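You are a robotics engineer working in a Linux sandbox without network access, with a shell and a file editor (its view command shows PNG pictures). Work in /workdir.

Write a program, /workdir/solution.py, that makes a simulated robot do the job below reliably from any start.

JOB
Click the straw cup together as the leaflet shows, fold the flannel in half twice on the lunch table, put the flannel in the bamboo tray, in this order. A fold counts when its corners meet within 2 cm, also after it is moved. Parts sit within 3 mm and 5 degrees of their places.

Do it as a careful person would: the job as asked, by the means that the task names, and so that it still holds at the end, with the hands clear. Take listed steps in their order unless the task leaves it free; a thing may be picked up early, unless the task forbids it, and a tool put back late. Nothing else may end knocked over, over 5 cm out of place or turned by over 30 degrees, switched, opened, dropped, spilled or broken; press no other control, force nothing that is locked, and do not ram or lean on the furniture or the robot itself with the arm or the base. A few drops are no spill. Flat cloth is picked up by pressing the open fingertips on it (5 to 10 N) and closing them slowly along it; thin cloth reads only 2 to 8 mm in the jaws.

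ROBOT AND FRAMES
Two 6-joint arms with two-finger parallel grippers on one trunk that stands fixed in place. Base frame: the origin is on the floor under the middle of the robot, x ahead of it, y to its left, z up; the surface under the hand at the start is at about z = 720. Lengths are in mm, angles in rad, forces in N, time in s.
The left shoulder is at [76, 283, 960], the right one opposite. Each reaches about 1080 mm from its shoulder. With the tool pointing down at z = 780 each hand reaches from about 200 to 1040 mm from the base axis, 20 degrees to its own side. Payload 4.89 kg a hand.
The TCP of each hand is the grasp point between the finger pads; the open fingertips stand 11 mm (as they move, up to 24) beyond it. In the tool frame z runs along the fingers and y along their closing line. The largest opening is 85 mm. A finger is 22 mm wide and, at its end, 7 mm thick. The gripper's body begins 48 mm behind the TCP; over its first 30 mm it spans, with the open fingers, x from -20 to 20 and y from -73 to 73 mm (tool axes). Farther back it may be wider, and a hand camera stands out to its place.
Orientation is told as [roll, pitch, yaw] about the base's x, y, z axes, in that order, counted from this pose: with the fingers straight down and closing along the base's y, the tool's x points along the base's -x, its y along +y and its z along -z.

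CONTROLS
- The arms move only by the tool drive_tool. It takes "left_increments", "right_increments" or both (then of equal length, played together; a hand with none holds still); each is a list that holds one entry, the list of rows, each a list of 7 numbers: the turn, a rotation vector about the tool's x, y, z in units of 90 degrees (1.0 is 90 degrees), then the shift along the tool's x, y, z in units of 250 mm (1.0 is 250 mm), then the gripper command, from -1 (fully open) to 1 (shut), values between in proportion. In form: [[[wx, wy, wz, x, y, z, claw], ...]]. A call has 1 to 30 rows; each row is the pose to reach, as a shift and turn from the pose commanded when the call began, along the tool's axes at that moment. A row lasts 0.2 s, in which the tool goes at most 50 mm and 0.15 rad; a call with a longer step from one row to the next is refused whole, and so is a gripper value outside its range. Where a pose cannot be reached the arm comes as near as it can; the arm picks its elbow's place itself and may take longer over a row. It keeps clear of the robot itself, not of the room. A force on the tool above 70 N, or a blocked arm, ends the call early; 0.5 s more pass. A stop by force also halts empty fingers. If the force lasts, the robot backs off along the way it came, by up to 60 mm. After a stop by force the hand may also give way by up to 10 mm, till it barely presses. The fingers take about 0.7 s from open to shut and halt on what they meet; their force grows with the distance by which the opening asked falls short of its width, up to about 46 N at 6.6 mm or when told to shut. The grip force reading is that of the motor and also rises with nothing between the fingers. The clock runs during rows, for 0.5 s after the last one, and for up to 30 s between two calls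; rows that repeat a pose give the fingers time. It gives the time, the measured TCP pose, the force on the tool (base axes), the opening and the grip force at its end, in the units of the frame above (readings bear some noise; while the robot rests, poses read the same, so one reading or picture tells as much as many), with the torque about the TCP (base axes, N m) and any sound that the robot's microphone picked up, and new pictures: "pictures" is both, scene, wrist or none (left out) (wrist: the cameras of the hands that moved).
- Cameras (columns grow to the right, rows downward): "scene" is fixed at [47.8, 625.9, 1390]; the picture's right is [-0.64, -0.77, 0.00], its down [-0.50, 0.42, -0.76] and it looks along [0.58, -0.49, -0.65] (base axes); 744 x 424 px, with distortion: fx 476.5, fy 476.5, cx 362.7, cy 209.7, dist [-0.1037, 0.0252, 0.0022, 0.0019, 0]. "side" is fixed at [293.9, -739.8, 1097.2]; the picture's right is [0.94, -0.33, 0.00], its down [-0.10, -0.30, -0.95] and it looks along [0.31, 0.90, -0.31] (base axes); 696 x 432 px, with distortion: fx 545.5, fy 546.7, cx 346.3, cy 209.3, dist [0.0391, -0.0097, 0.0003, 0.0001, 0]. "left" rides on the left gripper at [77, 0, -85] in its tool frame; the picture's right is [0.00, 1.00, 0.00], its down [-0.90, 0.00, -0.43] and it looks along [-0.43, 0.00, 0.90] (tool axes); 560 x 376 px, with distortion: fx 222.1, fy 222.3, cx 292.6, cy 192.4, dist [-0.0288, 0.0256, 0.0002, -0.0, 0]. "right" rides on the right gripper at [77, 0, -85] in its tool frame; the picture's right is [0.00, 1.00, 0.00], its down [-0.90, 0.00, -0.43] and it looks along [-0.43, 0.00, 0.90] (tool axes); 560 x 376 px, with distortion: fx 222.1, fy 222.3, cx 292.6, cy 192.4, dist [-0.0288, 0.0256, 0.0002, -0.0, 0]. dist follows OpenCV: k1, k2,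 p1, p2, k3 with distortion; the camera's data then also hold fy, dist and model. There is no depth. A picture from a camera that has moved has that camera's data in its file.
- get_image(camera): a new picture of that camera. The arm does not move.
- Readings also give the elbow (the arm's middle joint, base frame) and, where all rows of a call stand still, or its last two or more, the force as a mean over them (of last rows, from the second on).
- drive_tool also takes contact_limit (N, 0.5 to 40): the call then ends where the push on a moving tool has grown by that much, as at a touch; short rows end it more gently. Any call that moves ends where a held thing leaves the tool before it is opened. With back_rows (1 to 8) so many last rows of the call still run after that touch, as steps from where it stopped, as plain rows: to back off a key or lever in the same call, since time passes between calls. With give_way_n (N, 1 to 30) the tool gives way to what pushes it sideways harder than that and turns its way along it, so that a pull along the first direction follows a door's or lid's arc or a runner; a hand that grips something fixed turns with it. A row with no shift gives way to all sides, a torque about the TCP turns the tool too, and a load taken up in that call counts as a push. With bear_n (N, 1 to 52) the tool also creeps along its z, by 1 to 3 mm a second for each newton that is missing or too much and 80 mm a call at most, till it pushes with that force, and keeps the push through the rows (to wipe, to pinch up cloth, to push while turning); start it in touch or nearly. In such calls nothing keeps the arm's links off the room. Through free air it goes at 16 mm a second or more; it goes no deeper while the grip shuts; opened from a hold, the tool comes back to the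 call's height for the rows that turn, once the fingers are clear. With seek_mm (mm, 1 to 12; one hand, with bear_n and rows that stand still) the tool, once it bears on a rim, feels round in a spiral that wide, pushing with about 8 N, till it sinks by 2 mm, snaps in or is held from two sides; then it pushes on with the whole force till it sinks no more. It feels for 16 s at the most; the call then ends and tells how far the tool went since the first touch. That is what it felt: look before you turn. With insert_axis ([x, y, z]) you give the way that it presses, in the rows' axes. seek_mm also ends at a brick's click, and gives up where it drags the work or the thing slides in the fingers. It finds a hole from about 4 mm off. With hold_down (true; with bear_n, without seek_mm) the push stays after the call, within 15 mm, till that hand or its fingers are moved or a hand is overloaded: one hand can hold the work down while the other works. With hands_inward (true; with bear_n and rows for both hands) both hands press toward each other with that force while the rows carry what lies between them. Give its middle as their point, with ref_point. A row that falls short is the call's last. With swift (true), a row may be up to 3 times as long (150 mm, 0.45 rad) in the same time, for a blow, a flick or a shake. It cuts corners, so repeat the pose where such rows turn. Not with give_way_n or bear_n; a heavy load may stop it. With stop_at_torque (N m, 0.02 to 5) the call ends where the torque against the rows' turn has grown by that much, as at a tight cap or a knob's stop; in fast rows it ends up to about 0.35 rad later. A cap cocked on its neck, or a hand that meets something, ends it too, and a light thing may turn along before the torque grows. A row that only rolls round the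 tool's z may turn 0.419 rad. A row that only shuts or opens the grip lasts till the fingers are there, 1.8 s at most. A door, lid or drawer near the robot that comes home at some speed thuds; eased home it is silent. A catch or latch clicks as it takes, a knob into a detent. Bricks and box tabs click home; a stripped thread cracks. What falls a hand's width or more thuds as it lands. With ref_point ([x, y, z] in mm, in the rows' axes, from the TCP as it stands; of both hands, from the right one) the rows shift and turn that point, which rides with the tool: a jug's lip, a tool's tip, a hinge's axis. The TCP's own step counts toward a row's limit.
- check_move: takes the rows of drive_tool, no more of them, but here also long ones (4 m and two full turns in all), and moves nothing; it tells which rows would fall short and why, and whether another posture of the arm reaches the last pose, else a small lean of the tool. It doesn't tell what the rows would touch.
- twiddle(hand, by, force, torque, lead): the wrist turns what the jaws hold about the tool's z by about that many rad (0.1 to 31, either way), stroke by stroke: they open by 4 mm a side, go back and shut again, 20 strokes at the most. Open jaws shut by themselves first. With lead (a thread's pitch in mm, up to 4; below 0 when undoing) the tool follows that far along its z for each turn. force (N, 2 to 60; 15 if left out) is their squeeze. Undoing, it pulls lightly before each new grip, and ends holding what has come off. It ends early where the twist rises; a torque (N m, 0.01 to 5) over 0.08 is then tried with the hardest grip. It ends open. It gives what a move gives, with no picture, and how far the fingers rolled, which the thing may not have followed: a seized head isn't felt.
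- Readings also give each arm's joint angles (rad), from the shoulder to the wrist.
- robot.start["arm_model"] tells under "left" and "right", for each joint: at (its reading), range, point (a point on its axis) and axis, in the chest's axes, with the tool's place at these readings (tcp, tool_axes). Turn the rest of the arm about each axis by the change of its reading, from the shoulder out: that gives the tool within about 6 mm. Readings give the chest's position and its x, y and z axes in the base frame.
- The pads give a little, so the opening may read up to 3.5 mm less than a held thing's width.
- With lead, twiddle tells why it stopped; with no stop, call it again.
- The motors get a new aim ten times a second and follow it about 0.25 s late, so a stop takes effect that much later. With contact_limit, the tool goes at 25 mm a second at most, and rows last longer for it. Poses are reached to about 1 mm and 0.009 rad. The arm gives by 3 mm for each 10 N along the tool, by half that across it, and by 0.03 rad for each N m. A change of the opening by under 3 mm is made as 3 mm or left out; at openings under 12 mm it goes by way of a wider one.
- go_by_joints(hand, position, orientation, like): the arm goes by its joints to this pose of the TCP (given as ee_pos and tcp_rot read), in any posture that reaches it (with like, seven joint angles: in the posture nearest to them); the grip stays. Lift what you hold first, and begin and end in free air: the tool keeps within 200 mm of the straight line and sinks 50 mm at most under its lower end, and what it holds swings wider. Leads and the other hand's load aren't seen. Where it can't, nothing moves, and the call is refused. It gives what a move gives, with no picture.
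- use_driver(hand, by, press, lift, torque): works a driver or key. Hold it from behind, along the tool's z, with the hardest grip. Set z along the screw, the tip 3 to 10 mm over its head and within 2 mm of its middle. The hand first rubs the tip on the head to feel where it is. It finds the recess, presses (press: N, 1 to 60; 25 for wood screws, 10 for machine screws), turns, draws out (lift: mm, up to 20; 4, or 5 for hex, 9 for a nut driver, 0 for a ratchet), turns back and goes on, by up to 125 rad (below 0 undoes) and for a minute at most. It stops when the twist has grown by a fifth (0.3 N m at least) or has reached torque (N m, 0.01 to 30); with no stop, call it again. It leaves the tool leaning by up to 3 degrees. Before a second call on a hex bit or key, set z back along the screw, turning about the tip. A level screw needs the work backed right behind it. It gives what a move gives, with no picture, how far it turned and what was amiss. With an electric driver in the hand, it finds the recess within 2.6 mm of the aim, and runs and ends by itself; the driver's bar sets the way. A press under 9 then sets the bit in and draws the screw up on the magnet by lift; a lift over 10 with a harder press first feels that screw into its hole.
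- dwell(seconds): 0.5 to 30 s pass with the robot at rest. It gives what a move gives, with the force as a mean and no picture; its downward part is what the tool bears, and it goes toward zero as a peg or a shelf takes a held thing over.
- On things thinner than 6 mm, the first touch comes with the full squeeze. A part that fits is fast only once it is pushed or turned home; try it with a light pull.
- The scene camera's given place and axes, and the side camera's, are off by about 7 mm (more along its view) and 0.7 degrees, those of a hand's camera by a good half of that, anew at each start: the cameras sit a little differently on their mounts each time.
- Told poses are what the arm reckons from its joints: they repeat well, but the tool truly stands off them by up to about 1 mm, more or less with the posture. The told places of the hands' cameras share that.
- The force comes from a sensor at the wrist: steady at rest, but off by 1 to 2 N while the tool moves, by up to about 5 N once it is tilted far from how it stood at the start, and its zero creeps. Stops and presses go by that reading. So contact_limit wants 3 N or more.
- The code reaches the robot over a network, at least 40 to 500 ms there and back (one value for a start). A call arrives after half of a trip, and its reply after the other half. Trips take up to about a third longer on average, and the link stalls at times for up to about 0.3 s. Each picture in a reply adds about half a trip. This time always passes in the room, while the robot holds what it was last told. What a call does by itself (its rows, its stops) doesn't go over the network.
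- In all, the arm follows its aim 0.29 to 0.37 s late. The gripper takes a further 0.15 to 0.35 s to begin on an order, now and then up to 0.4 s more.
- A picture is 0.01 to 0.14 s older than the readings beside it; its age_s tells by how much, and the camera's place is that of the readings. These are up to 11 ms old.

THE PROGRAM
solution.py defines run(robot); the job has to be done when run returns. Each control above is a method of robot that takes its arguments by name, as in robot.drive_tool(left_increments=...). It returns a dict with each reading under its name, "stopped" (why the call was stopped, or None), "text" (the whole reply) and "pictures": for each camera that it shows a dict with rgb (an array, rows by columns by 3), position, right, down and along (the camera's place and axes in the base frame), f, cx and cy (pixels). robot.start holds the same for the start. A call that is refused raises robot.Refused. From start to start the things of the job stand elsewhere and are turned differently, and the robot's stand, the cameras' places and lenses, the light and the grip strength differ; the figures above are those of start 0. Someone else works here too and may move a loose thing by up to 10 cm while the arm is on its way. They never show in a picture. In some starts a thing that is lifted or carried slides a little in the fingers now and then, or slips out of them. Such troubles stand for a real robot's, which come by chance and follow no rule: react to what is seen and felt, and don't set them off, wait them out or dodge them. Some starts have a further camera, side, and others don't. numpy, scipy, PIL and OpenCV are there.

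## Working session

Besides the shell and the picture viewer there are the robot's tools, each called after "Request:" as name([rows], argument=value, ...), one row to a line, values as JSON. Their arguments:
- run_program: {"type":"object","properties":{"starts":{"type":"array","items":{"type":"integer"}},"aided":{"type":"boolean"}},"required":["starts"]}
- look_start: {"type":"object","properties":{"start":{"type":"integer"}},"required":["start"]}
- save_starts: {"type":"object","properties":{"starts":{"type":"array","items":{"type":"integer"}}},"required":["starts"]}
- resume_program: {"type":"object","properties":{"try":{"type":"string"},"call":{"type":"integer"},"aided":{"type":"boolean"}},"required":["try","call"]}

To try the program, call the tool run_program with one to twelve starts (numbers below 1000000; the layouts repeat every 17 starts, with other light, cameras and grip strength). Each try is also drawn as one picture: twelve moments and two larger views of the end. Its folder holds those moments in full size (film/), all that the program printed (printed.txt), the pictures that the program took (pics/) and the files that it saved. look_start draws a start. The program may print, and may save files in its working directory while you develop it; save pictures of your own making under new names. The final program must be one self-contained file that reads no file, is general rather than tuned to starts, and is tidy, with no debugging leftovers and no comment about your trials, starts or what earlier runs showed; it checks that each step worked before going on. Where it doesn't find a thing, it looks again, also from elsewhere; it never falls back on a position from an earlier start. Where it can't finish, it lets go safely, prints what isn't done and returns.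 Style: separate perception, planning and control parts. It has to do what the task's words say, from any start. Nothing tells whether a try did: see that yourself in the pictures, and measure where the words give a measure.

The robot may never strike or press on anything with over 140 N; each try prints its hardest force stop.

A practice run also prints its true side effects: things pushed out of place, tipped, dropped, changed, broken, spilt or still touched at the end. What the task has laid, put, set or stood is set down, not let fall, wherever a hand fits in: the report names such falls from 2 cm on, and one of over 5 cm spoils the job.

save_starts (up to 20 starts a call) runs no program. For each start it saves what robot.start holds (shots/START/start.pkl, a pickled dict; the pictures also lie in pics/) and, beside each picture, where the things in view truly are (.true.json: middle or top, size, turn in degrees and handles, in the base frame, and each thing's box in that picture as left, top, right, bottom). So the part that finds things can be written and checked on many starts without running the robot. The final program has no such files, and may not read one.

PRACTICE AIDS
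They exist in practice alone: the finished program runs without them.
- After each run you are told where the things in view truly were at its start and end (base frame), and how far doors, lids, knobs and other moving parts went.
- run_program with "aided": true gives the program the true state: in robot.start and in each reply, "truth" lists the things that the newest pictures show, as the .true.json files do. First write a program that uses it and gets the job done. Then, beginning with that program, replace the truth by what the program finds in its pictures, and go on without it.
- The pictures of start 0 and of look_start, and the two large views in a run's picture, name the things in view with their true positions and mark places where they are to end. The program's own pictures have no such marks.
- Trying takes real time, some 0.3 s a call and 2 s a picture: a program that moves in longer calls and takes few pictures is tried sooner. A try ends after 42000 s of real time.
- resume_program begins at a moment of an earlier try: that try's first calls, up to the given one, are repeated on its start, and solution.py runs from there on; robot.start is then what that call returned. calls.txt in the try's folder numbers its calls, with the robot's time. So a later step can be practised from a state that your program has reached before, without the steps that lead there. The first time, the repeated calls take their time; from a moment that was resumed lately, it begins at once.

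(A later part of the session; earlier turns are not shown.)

View /workdir/tmp/m.png

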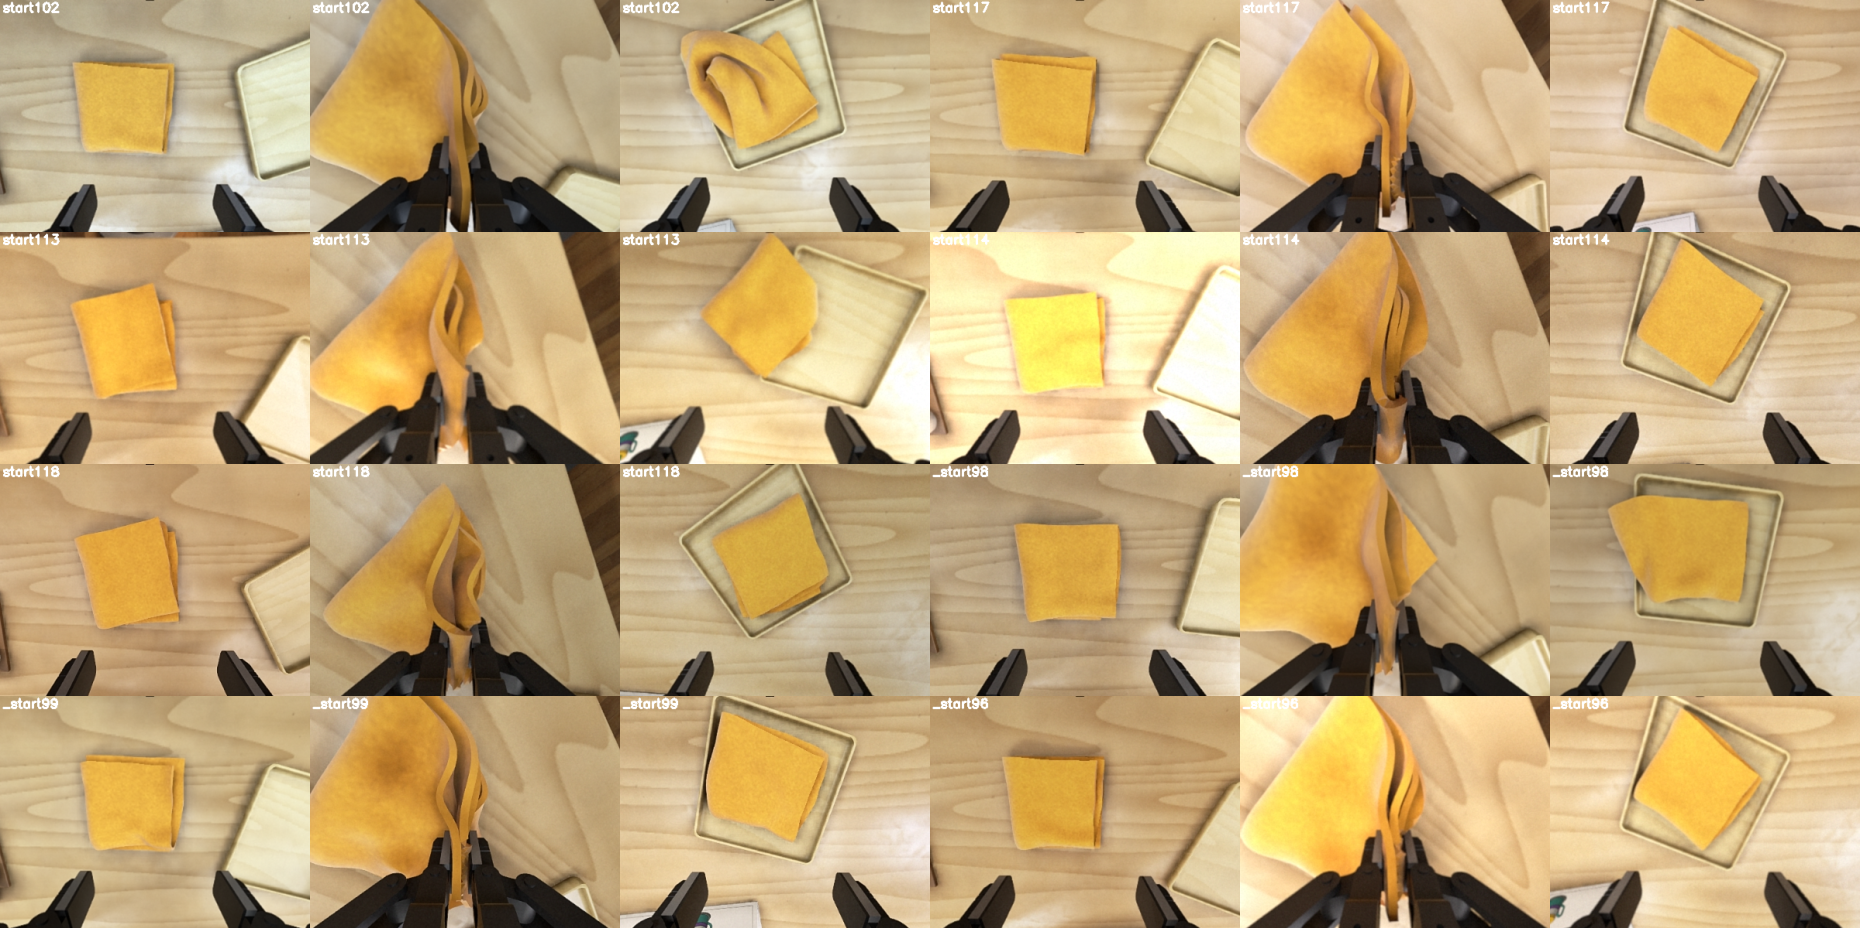

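```bash
cd /workdir; ls; wc -l src/*.py; cat src/a_head.py
```

```text
pics
runs
shots
solution.py
src
src_018
src_021
src_023
start0
tmp
  219 src/a_head.py
   98 src/b_view.py
  288 src/c_parts.py
  147 src/d_table.py
  226 src/e_plan.py
  160 src/f_clothplan.py
  218 src/g_control.py
  379 src/h_cup.py
  175 src/i_flannel.py
   23 src/j_run.py
 1933 total
"""Assemble the straw cup, fold the flannel twice and put it in the bamboo tray.

Lengths are in mm and angles in degrees. x and y are those of the robot's base;
z is the height above the table top.
"""
import re
from collections import namedtuple
from dataclasses import dataclass, replace
from functools import partial
from itertools import combinations, product

import cv2
import numpy as np
from scipy.ndimage import map_coordinates
from scipy.optimize import least_squares
from scipy.spatial.transform import Rotation

# ---------------------------------------------------------------------------
# What is known of the robot and the things
# ---------------------------------------------------------------------------

TABLE_HEIGHT = 720.0
WIDE_OPEN = 85.0
CAMERA_PLACE = np.array([77.0, 0.0, -85.0])     # in the tool frame
SHOULDER_LEVEL, WRIST_LENGTH, WRIST_REACH = 240.0, 242.0, 897.0
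GIVE = .3                                       # mm for each N along the tool
TRAVEL_LEVEL = 215.0
BOARD_SIDES, BOARD_THICKNESS = (165.0, 230.0), 8.0
HANDLE_MIDDLE, HANDLE_TOP = 55.0, 72.0
STAND_TOP = 45.0
TRAY_SIDE, TRAY_RIM = 204.0, 18.0
CLOTH_SIDE = 292.0
FLAP = 53.0                                     # cloth that is taken between the fingers for a fold
FIRST_FOLD_OVERSHOOT, FIRST_FOLD_SHEAR, FIRST_FOLD_LEAN = 0.0, 11.0, 45.0
INSET, SLANT, FLAP1, SIDE2, SCOOP_LEAN, SCOOP_DEPTH = 0, 45, 52, False, 15, 81
SECOND_FOLD_SHEAR = 3.0
SECOND_FOLD_OVERSHOOT = 0.0
CORNER_FLAP = 52.0
CARRYING_LEAN, PIN = -10.0, .7
CLICK_FORCE, SEATING_FORCE, SIDEWAYS_FORCE = 52.0, 22.0, 14.0

X, Y, Z = np.eye(3)


@dataclass(frozen=True)
class Kind:
    """A round part of the cup."""
    name: str
    section: tuple      # closed outline (radius, height), outer wall first
    creases: tuple      # corners of the section that show as edges from above
    colours: tuple      # ranges: least and most hue, least and most saturation
    seat: float         # height of its foot in the finished cup
    entry: float        # height of its foot where it starts to engage
    grip_at: float      # height of the fingertips above its foot
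    grip_width: float
    opening: float      # jaws before the grip
    hidden: float = 0   # height below which something else usually covers it
    clicks: bool = False
    contrast: tuple = None      # for a pale part: the mix of red, green and blue in which it stands out
    coloured: float = 0         # height below which its upright wall takes on the table's colour

    @property
    def height(self):
        return max(h for _, h in self.section)

    @property
    def radius(self):
        return max(r for r, _ in self.section)


HOLDER = Kind('holder', ((0, 0), (34, 0), (34, 46), (30.5, 46), (30.5, 8), (0, 8)), (2, 3),
              ((150, 186, .2, 1),), seat=0, entry=0, grip_at=44, grip_width=6, opening=44, hidden=14)
LINER = Kind('liner', ((0, 0), (30, 0), (30, 90), (27.5, 90), (27.5, 3), (0, 3)), (2, 3),
             ((0, 360, 0, .27),), seat=8, entry=46, grip_at=66, grip_width=60, opening=82, hidden=56,
             contrast=(0, 0, 1), coloured=89)
BAND = Kind('band', ((30.5, 0), (33.5, 0), (33.5, 14), (30.5, 14)), (),
            ((250, 320, .16, 1),), seat=46, entry=98, grip_at=3, grip_width=67, opening=85)
LID = Kind('lid', ((4.5, 0), (33, 0), (33, 14), (11, 14), (11, 28), (4.5, 28)), (5,),
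           ((45, 66, .45, 1), (41, 66, .6, 1), (38, 66, .78, 1)),
           seat=89, entry=98, grip_at=15.5, grip_width=22, opening=48, clicks=True)
STRAW = Kind('straw', ((0, 0), (4, 0), (4, 100), (8, 100), (8, 114), (4, 114), (4, 124), (0, 124)), (),
             ((186, 225, .2, 1),), seat=17, entry=117, grip_at=101, grip_width=16, opening=38, hidden=42,
             contrast=(-1, 0, 1), coloured=100)
MOUTHPIECE = Kind('mouthpiece', ((0, 0), (7.4, 0), (7.4, 16), (4.5, 30), (0, 30)), (),
                  ((322, 368, .2, 1),), seat=131, entry=141, grip_at=2.5, grip_width=15, opening=38, clicks=True)
COVER = Kind('cover', ((0, 0), (14.5, 0), (14.5, 65), (12, 68), (0, 68)), (),
             ((68, 125, .25, 1),), seat=101, entry=117, grip_at=40, grip_width=29, opening=52, clicks=True)
PARTS = (LINER, BAND, LID, STRAW, MOUTHPIECE, COVER)    # in the leaflet's order


class Trouble(Exception):
    """A step cannot be finished."""


# ---------------------------------------------------------------------------
# Geometry
# ---------------------------------------------------------------------------

def unit(v):
    v = np.asarray(v, float)
    return v / np.maximum(np.linalg.norm(v, axis=-1, keepdims=True), 1e-9)


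def distance(a, b):
    """Distance as seen from above."""
    return float(np.hypot(a[0] - b[0], a[1] - b[1]))


def at(point, z):
    return np.array([point[0], point[1], z], float)


def heading(v):
    return float(np.degrees(np.arctan2(v[1], v[0])))


def towards(angle):
    return np.array([np.cos(np.radians(angle)), np.sin(np.radians(angle)), 0.0])


def wrap(angle, period=360):
    return (angle + period / 2) % period - period / 2


def turn(axis, angle):
    return Rotation.from_rotvec(unit(axis) * np.radians(angle)).as_matrix()


def angle_between(a, b):
    return float(np.degrees(np.arccos(np.clip(unit(a) @ unit(b), -1, 1))))


def frame_on(axis):
    """Axes (as columns) whose third is the given one."""
    first = unit(np.cross(Y if abs(axis[1]) < .9 else X, axis))
    return np.column_stack([first, np.cross(axis, first), axis])


def pointing_down(yaw):
    """Tool axes with the fingers down; the camera is on the side of -towards(yaw)."""
    return turn(Z, yaw) @ np.diag([-1.0, 1.0, -1.0])


def leaned(axes, side, angle):
    """The tool axes with the wrist leaned toward a side."""
    return turn(np.cross(Z, side), angle) @ axes


def finger_reach(gap):
    """How far the fingertips stand beyond the TCP at this opening."""
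    return 24 - 57.15 * (1 - np.sqrt(1 - (gap / 114.3 - .103) ** 2))


def hand_boxes(gap):
    """Boxes (low corner, high corner) in the tool frame that cover camera, body, knuckles and fingers."""
    half, tip = gap / 2, finger_reach(gap)
    boxes = [((35, -28, -125), (105, 28, -72)),
             ((-40, -64, -170), (40, 64, -78)),
             ((-20, -half - 31, -78), (20, half + 31, -48))]
    for low, high, width, start, end in ((0, 9, 11, tip - 22, tip), (0, 15, 12, tip - 40, tip - 22),
                                         (0, 31, 20, -48, tip - 40)):
        boxes += [((-width, half + low, start), (width, half + high, end)),
                  ((-width, -half - high, start), (width, -half - low, end))]
    return np.array(boxes, float)


def box_corners(boxes):
    return boxes[:, :1] + np.array(list(product((0, 1), repeat=3))) * (boxes[:, 1:] - boxes[:, :1])


@dataclass(frozen=True)
class Body:
    """A part at a place: the middle of its foot and the direction of its axis."""
    kind: Kind
    foot: np.ndarray
    axis: np.ndarray

    def point(self, height):
        return self.foot + self.axis * height

    @property
    def middle(self):
        return self.point(self.kind.height / 2)

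    @property
    def tilt(self):
        return angle_between(self.axis, Z)

    @property
    def lying(self):
        return self.tilt > 40

    @property
    def lowest_seen(self):
        """Its height from which on nothing is likely to cover it."""
        return 0 if self.lying else self.kind.hidden

    def surface(self, spacing=5.0, lowest=0.0):
        """Points spread over its walls."""
        rings, section = [], np.array(self.kind.section, float)
        for a, b in zip(section, np.roll(section, -1, 0)):
            count = int(np.ceil(np.linalg.norm(b - a) / spacing))
            for r, h in a + np.outer((np.arange(count) + .5) / count, b - a):
                if h >= lowest:
                    t = np.linspace(0, 2 * np.pi, max(6, int(2 * np.pi * r / spacing)), endpoint=False)
                    rings.append(np.column_stack([r * np.cos(t), r * np.sin(t), np.full(len(t), h)]))
        return self.foot + np.vstack(rings) @ frame_on(self.axis).T

    def coloured_surface(self, spacing, lowest):
        return self.surface(spacing, lowest if self.lying else max(lowest, self.kind.coloured))

    def carried(self, origin, axes):
        """The body, given in a frame, in the coordinates that the frame is given in."""
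        return Body(self.kind, origin + axes @ self.foot, axes @ self.axis)

    def seen_from(self, origin, axes):
        return Body(self.kind, (self.foot - origin) @ axes, self.axis @ axes)
```

```bash
cd /workdir; cat src/i_flannel.py
```

```text
# ---------------------------------------------------------------------------
# The job: the flannel
# ---------------------------------------------------------------------------

class FlannelJob:
    """Both hands spread the flannel and fold it once; the left one folds it again and takes it to the tray."""

    def __init__(self, rig, scene):
        self.rig, self.scene, self.left, self.right = rig, scene, rig.left, rig.right
        self.sides = {rig.left: 1, rig.right: -1}
        self.patch = None           # the flannel as last seen
        self.laid = False           # once it has been, its near hem is the one that hung free
        self.open_corner = None     # where its four corners lie once it is folded

    def spot(self, ahead, aside=0.0, z=0.0):
        """A place counted from the table's edge and the middle of the free strip."""
        return np.array([self.scene.edge + ahead, self.scene.cloth_line + aside, z])

    def park(self, arm):
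        side = self.sides[arm]
        if side * (arm.aim.place[1] - self.scene.cloth_line) < 290 or arm.aim.place[2] < TRAVEL_LEVEL:
            arm.go(*arm.over_to(Way(self.spot(200, side * 320, 250), pointing_down(0), WIDE_OPEN)))

    def look_down(self, arm, place, height):
        self.park(self.right if arm is self.left else self.left)
        return arm.look(*arm.over_to(camera_on(place, height, arm.base), 150))

    def observe(self, arm, near, level=3.0, height=420.0):
        """Find the whole flannel, from above; level is how high its outline lies."""
        for shift in (0, 0, 0, 200 * Y, -400 * Y):
            patch = find_flannel(self.look_down(arm, near + shift, height), self.scene.edge, level)
            if patch and patch.whole:
                self.patch = patch
                return patch
            near, height = patch.centre if patch else near + shift, min(height + 35, 470)
        raise Trouble('the flannel is not to be seen as a whole')

    def feel_heights(self, arm, pinch):
        """Touch down with one fingertip after the other; gives the heights of the inner and the outer one."""
        def touch(inner, outer):
            start = replace(pinch, lean=30).pose(inner, outer, pinch.opening)
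            arm.go(start, step=10)
            if not arm.touch(start.place - 35 * Z, 3.5, step=3):
                raise Trouble('the fingers met nothing where the flannel should be')
            return np.array([inner, outer]) + arm.tcp[2] - start.place[2]

        if not pinch.lean:
            return touch(16, 16)
        inner, _ = touch(pinch.thickness + 14, 22)
        _, outer = touch(inner + 14, min(inner - pinch.thickness, 5) + 6)
        return inner, outer

    def pinch(self, pinches, force=10.0):
        """Set the open fingers on the cloth and close them along it; gives the height of the cloth's top."""
        drive = self.rig.drive
        drive({arm: arm.over_to(p.pose(p.thickness + 30, 38, p.opening)._replace(opening=p.opening), 130)
               for arm, p in pinches.items()})
        heights = {arm: self.feel_heights(arm, p) for arm, p in pinches.items()}
        drive({arm: pinches[arm].closing(inner - GIVE * force - PIN * bool(pinches[arm].lean), outer - GIVE * force)
               for arm, (inner, outer) in heights.items()}, hold=1, lenient=True)
        drive({arm: [Way(arm.aim.place + 15 * Z)] for arm in pinches}, step=10)
        self.check_hold(*pinches)
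        return max(inner for inner, _ in heights.values())

    @staticmethod
    def check_hold(*arms):
        if min(arm.gap for arm in arms) < .6:
            raise Trouble('the flannel is not between the fingers')

    def slide(self, start, goal, spin=0.0):
        """Push the cloth over the table under the open fingertips."""
        arm = self.left
        arm.go(*arm.over_to(Way(at(start, 75), pointing_down(70), WIDE_OPEN)))
        if not arm.touch(at(start, 8), 4):
            raise Trouble('the fingers met nothing where the flannel should be')
        z = arm.tcp[2] - 1.5
        arm.go(Way(at(start, z)), Way(at(goal, z), pointing_down(70 + spin)), Way(at(goal, z + 4)), step=20)
        arm.shift(50 * Z)

    def corners_to_lift(self):
        """Two neighbouring corners, the right one first, after bringing them within reach of both hands."""
        goal = self.spot(180, -15)
        for remaining in (2, 1, 0):
            pairs = self.patch.corner_pairs(-X if self.laid else X)
            if not pairs:
                raise Trouble('the flannel shows no two corners')
            right, left = sorted(pairs[0], key=lambda tip: tip.place[1])
            askew = heading(left.place - right.place) - 90
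            if not remaining or abs(askew) < 50 and distance(self.patch.centre, goal) < 90:
                return right, left
            self.slide(self.patch.centre, goal, np.clip(-askew, -45, 45))
            self.observe(self.left, goal + 25 * X, height=360)

    def lay_out(self):
        """Lift the flannel by two corners, let it hang out and draw it flat onto the table."""
        drive = self.rig.drive
        tips = self.corners_to_lift()
        self.park(self.left)
        for arm in (self.right, self.left):
            self.pinch({arm: corner_pinch(tips, self.patch.centre, self.sides[arm], arm.base)}, 9)
        drive({arm: [Way(at(arm.aim.place, 160), pointing_down(arm.yaw)),
                     Way(self.spot(155, side * 95, 350), pointing_down(-70 * side))]
               for arm, side in self.sides.items()}, step=35)
        drive({arm: [Way(self.spot(155, side * 165, 350))] for arm, side in self.sides.items()},
              step=3, contact_limit=3)
        self.check_hold(*self.sides)
        drive({arm: laying_ways(self.scene, arm.tcp[1] - 3 * side, side) for arm, side in self.sides.items()}, step=28)
        drive({arm: smoothing_ways(arm.aim, side) for arm, side in self.sides.items()}, step=20)
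        self.laid = True

    def spread(self):
        self.observe(self.left, self.patch.centre if self.patch else self.spot(250, 140))
        self.lay_out()
        patch = self.observe(self.right, self.spot(245))
        if patch.area < .92 * CLOTH_SIDE ** 2 or np.abs(patch.sides() - CLOTH_SIDE).max() > 25:
            raise Trouble('the flannel does not lie flat')

    def turn_over(self, folds):
        """Carry out the hands' parts in a fold."""
        self.pinch({arm: fold.pinch for arm, fold in folds.items()}, 11)
        self.rig.drive({arm: fold.over for arm, fold in folds.items()}, step=20)
        self.check_hold(*folds)
        self.rig.drive({arm: fold.out for arm, fold in folds.items()}, step=20)

    def fold_once(self):
        """Carry the far hem over onto the near one."""
        corners = self.patch.corners()
        self.turn_over({arm: first_fold(corners, side) for arm, side in self.sides.items()})
        near, right, far, left = self.observe(self.right, self.spot(165), 7, 330).sides()
        if max(abs(near - CLOTH_SIDE), abs(far - CLOTH_SIDE)) > 30 or max(abs(right - 138), abs(left - 138)) > 32:
            raise Trouble('the halves of the flannel do not lie on each other')

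    def fold_again(self):
        """Carry the strip's right end over onto its left end."""
        corners = self.patch.corners()
        self.park(self.right)
        self.turn_over({self.left: second_fold(corners)})
        self.open_corner = corners[0]
        packet = self.observe(self.right, corners[0] + 45 * (X - Y), 12, 300)
        if np.abs(packet.sides() - 152).max() > 30:
            raise Trouble('the quarters of the flannel do not lie on each other')

    def fold(self):
        persist(self.rig, self.spread, 4)
        self.fold_once()
        self.fold_again()

    def find_tray(self):
        near = self.spot(235, 350, TRAY_RIM)
        for shift, height in ((0, 400), (-60 * X, 440), (80 * Y + 60 * X, 440)):
            view = self.look_down(self.left, near + shift, height)
            tray = find_rectangle([view], (TRAY_SIDE,) * 2, near, 180)
            if tray:
                return tray
        raise Trouble('the tray is nowhere to be seen')

    def put_in_tray(self):
        """Draw the packet by its open corner, so that the layers cannot shift there, into the tray."""
        arm = self.left
        tray = self.find_tray()
        for i in range(3):
            packet = self.observe(arm, self.patch.centre, 12, 300) if i else self.patch
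            if lies_in(packet, tray):
                return
            scoop = corner_scoop(packet, self.open_corner)
            top = self.pinch({arm: scoop}) - 1.5
            drag, out, self.open_corner = drag_to_tray(scoop, top, packet.centre, tray)
            arm.look(scoop.leaning(at(scoop.spot, top + 25), CARRYING_LEAN, 16), step=10)
            arm.go(*drag, step=22)
            arm.go(*out, step=20)
            self.patch.centre = at(tray.centre, 0)
            tray = self.find_tray()
        raise Trouble('the flannel does not come to lie in the tray')
```

```bash
cd /workdir; cat src/f_clothplan.py; cat src/j_run.py; cat tmp/var.py; cat tmp/build.py
```

```text
# ---------------------------------------------------------------------------
# Planning: the flannel
# ---------------------------------------------------------------------------

Fold = namedtuple('Fold', 'pinch over out')


def fingertips_at(place, axes, gap, side=None):
    """The pose that puts the middle of the fingertips, or the pad of the finger on one side, at a place."""
    if side is not None:
        place = place - axes[:, 1] * np.sign(axes[:, 1] @ side) * gap / 2
    return Way(place - axes[:, 2] * finger_reach(gap), axes)


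@dataclass
class Pinch:
    """Open fingers for the cloth: the inner one at a spot, the outer one toward the cloth's edge.

    The inner finger goes a share of the way as they close. With half, they gather a pleat;
    with none, it pins the cloth while the outer one slides under the edge and turns it up.
    """
    spot: np.ndarray
    outward: np.ndarray
    yaw: float
    opening: float
    thickness: float    # by how much the inner finger is likely to stand higher
    share: float = 0.0
    lean: float = 30.0  # the most that the wrist leans

    def turned(self, angle):
        return replace(self, outward=turn(Z, angle) @ self.outward, yaw=self.yaw + angle)

    def leaning(self, place, lean, gap):
        """The hand with the inner fingertip at a place and the wrist leaned outward."""
        return fingertips_at(place, leaned(pointing_down(self.yaw), self.outward, lean), gap, -self.outward)

    def pose(self, inner, outer, gap):
        """The hand with its fingertips at these heights, as far as a moderate lean allows."""
        lean = np.degrees(np.arcsin(np.clip((inner - outer) / (gap + 7), -1, 1))).clip(-self.lean, self.lean)
        return self.leaning(at(self.spot + self.share * (self.opening - gap) * self.outward, inner), lean, gap)

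    def closing(self, inner, outer):
        """Rows that shut the fingers, which lag by a row, with their tips kept at these heights."""
        asked = [self.opening] * 2 + list(np.arange(self.opening - 7, 13, -7)) + [0, 0]
        actual = [self.opening] + asked[:-2] + [12]
        return [self.pose(inner + .03 * i, outer + .03 * i, gap)._replace(opening=order)
                for i, (order, gap) in enumerate(zip(asked, actual))]

    def opening_up(self, place, lean, gap, opening):
        """Rows that open the fingers with the inner one kept at a place."""
        asked = list(np.linspace(gap + 4, opening, 5)) + [opening] * 2
        return [self.leaning(place + .05 * i * Z, lean, actual)._replace(opening=order)
                for i, (order, actual) in enumerate(zip(asked, [gap] + asked))]


def corner_pinch(tips, centre, side, base):
    """Along the diagonal of the right (side -1) or left (1) one of two corners.

    Of the two ways to hold the hand, it takes the one that leaves the corner untwisted when the cloth is laid.
    """
    tip = tips[side > 0]
    inward = unit(tip.inward + unit(centre - tip.place))
    hem_is_far = np.cross(tips[1].place - tips[0].place, centre - tips[0].place)[2] > 0
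    yaw = heading(inward) + 90 * side * (1 if hem_is_far else -1)
    if abs(wrap(yaw - heading(tip.place - base))) > 155:
        yaw += 180
    return Pinch(tip.place + CORNER_FLAP * inward, -inward, yaw, CORNER_FLAP + 22, thickness=5)


def laying_ways(scene, y, side):
    """One hand's way to lower the hanging cloth past the table's edge and draw it flat onto the top.

    side is 1 for the left hand and -1 for the right one.
    """
    course = ((-20, 330, 90, 0), (-20, 210, 90, 0), (75, 180, 80, 0), (195, 100, 65, 0),
              (280, 65, 50, 0), (340, 58, 45, 0), (328, 34, 45, 8))
    return [Way(np.array([scene.edge + ahead, y - side * slack, z]), pointing_down(-side * yaw))
            for ahead, z, yaw, slack in course]


def smoothing_ways(held, side):
    """From the end of the laying: the fingers open, and the inner one strokes the corner out flat."""
    outward = towards(45 * side)
    return ([Way(held.place + (8 + i) * outward, None, 24) for i in range(3)]
            + [Way(held.place + away * outward + up * Z) for away, up in ((20, -2.5), (55, -2.5), (60, 90))])


def fold_over(start, goal, flap, slant, thickness, wanted_yaw, last_lean, aside=None):
    """One hand's part in a fold that brings a place on the cloth's edge to a goal.

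    Gives the pinch, the way over, and the way out of the cloth.
    """
    outward, onward = towards(heading(start - goal) + slant), towards(heading(goal - start) - slant)
    pinch = Pinch(start - flap * outward, outward, nearest_yaw(outward, wanted_yaw), flap + 14, thickness, lean=7)
    end = at(goal - flap * onward, 14 + 1.4 * thickness)
    over = [pinch.turned(-2 * slant * t).leaning(
        at(pinch.spot + (end - pinch.spot) * (1 - np.cos(np.pi * t)) / 2, end[2] + 8 * (1 - t) + 53 * np.sin(np.pi * t)),
        pinch.lean - (pinch.lean + last_lean) * min(1, 1.3 * t), 10) for t in np.linspace(0, 1, 9)[1:]]
    last = pinch.turned(-2 * slant)
    if aside is not None:
        out = [last.leaning(end + aside + up * Z, less - last_lean, 42) for up, less in ((0, 0), (100, 30))]
    else:
        out = [last.leaning(end + away * onward + up * Z, less - last_lean, 42)
               for away, up, less in ((29, 3, 0), (65, 14, 10), (70, 100, 30))]
    return Fold(pinch, over, last.opening_up(end, -last_lean, 10, 42) + out)


def first_fold(corners, side):
    """For the left (side 1) or the right (-1) hand: the far hem goes onto the near one."""
    near_left, near_right, far_right, far_left = corners
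    near, far = (near_left, far_left) if side > 0 else (near_right, far_right)
    leftward = unit(near_left - near_right)
    beyond = FIRST_FOLD_OVERSHOOT - side * (FIRST_FOLD_SHEAR - 3) * .7
    goal = near + beyond * unit(near - far) + FIRST_FOLD_SHEAR * leftward
    inset = -side * INSET * leftward
    return fold_over(far + inset, goal + inset, FLAP1, side * SLANT, 4, -70 * side, 60 if SLANT else 45,
                     None if SLANT else side * (INSET + 22) * leftward)


def second_fold(corners):
    """The strip's right end goes onto its left end."""
    near_left, near_right, _, _ = corners
    leftward = unit(near_left - near_right)
    ahead = np.cross(leftward, Z)
    goal = near_left + SECOND_FOLD_OVERSHOOT * leftward - SECOND_FOLD_SHEAR * ahead
    return fold_over(near_right + 50 * ahead, goal + 50 * ahead, FLAP, 0, 8, 0, 60, -75 * ahead if SIDE2 else None)


def corner_scoop(patch, open_corner):
    """The scoop along the packet's diagonal at the corner where the flannel's four corners meet."""
    facing = heading(open_corner - patch.centre)
    outward = towards(facing + wrap(patch.heading + 45 - facing, 90))
    reach = patch.border @ outward
    tip = patch.border[reach > reach.max() - 16].mean(0)
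    spot = tip + (reach.max() - tip @ outward - SCOOP_DEPTH) * outward
    return Pinch(spot, outward, nearest_yaw(outward, 0), WIDE_OPEN, thickness=18, lean=SCOOP_LEAN)


def lies_in(patch, tray):
    return np.abs((patch.border - tray.centre) @ turn(Z, tray.heading))[:, :2].max() < TRAY_SIDE / 2 + 15


def drag_to_tray(scoop, z, packet_centre, tray):
    """The way that draws the packet, corner first, along a diagonal into the tray; the way out; the corner's place."""
    start, facing = at(scoop.spot, 0), heading(scoop.outward)
    course = heading(tray.centre - packet_centre)
    arrival = course + wrap(tray.heading + 45 - course, 90)
    end = at(tray.centre, 0) + turn(Z, arrival - facing) @ (start - packet_centre)
    lead = distance(start, end) / 2.5
    knots = np.array([start, start + lead * towards((course + facing) / 2), end - lead * towards(arrival), end])
    drag = []
    for t in np.linspace(0, 1, 11)[1:]:
        place = np.array([(1 - t) ** 3, 3 * (1 - t) ** 2 * t, 3 * (1 - t) * t ** 2, t ** 3]) @ knots
        turned = scoop.turned(wrap(arrival - facing) * min(1, 1.25 * t))
        drag.append(turned.leaning(at(place, z + (35 if t < .85 else 25)), CARRYING_LEAN, 16))
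    drag.append(turned.leaning(at(end, z + 9), CARRYING_LEAN, 16))
    out = turned.opening_up(at(end, z + 9), CARRYING_LEAN, 12, 70) + [turned.leaning(at(end, z + 60), CARRYING_LEAN, 70)]
    return drag, out, end + SCOOP_DEPTH * towards(arrival)


# ---------------------------------------------------------------------------
# The whole job
# ---------------------------------------------------------------------------

def run(robot):
    rig, scene = Rig(robot), Scene()
    lookout = Lookout(rig, scene)
    cup, flannel = CupJob(rig, scene, lookout), FlannelJob(rig, scene)
    steps = (('find the things', lookout.survey, 2, True),
             ('clear the holder out of the way', cup.clear_the_strip, 1, True),
             ('click the cup together', cup.assemble, 1, False),
             ('fold the flannel twice', flannel.fold, 2, True),
             ('put the flannel in the tray', flannel.put_in_tray, 2, True))
    rig.left.go(*rig.left.over_to(Way(np.array([560.0, 330, 335]), pointing_down(0), WIDE_OPEN)), lenient=True)
    for index, (name, step, tries, needed_later) in enumerate(steps):
        try:
            persist(rig, step, tries)
        except Trouble as trouble:
            print(f'Not done: {name} ({trouble}).')
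            if needed_later:
                for later in steps[index + 1:]:
                    print(f'Not done: {later[0]}.')
                return
_ORDER = [0,1,2,3,5,6,11,12,13,14,15,16]
_CAP = 320
def _variant(k):
    i = _ORDER.index(k) if k in _ORDER else 0
    A, B, C, D = (0, 45, 52), (0, 45, 40), (40, 0, 41), (40, 0, 31)
    V = dict(zip(('INSET', 'SLANT', 'FLAP1'), [C, B, A, D, A, C, B, A, B, D, C, A][i]), SIDE2=k in (1, 3, 5, 6, 11, 16))
    globals().update(V); log('VAR', k, V)
import glob,sys
src=''.join(open(f).read() for f in sorted(glob.glob('/workdir/src/[a-y]_*.py')))
for extra in sys.argv[1:]: src+=open(f'/workdir/tmp/{extra}.py').read()
open('/workdir/solution.py','w').write(src); compile(src,'solution.py','exec'); print(len(src.split('\n')),'lines')
```

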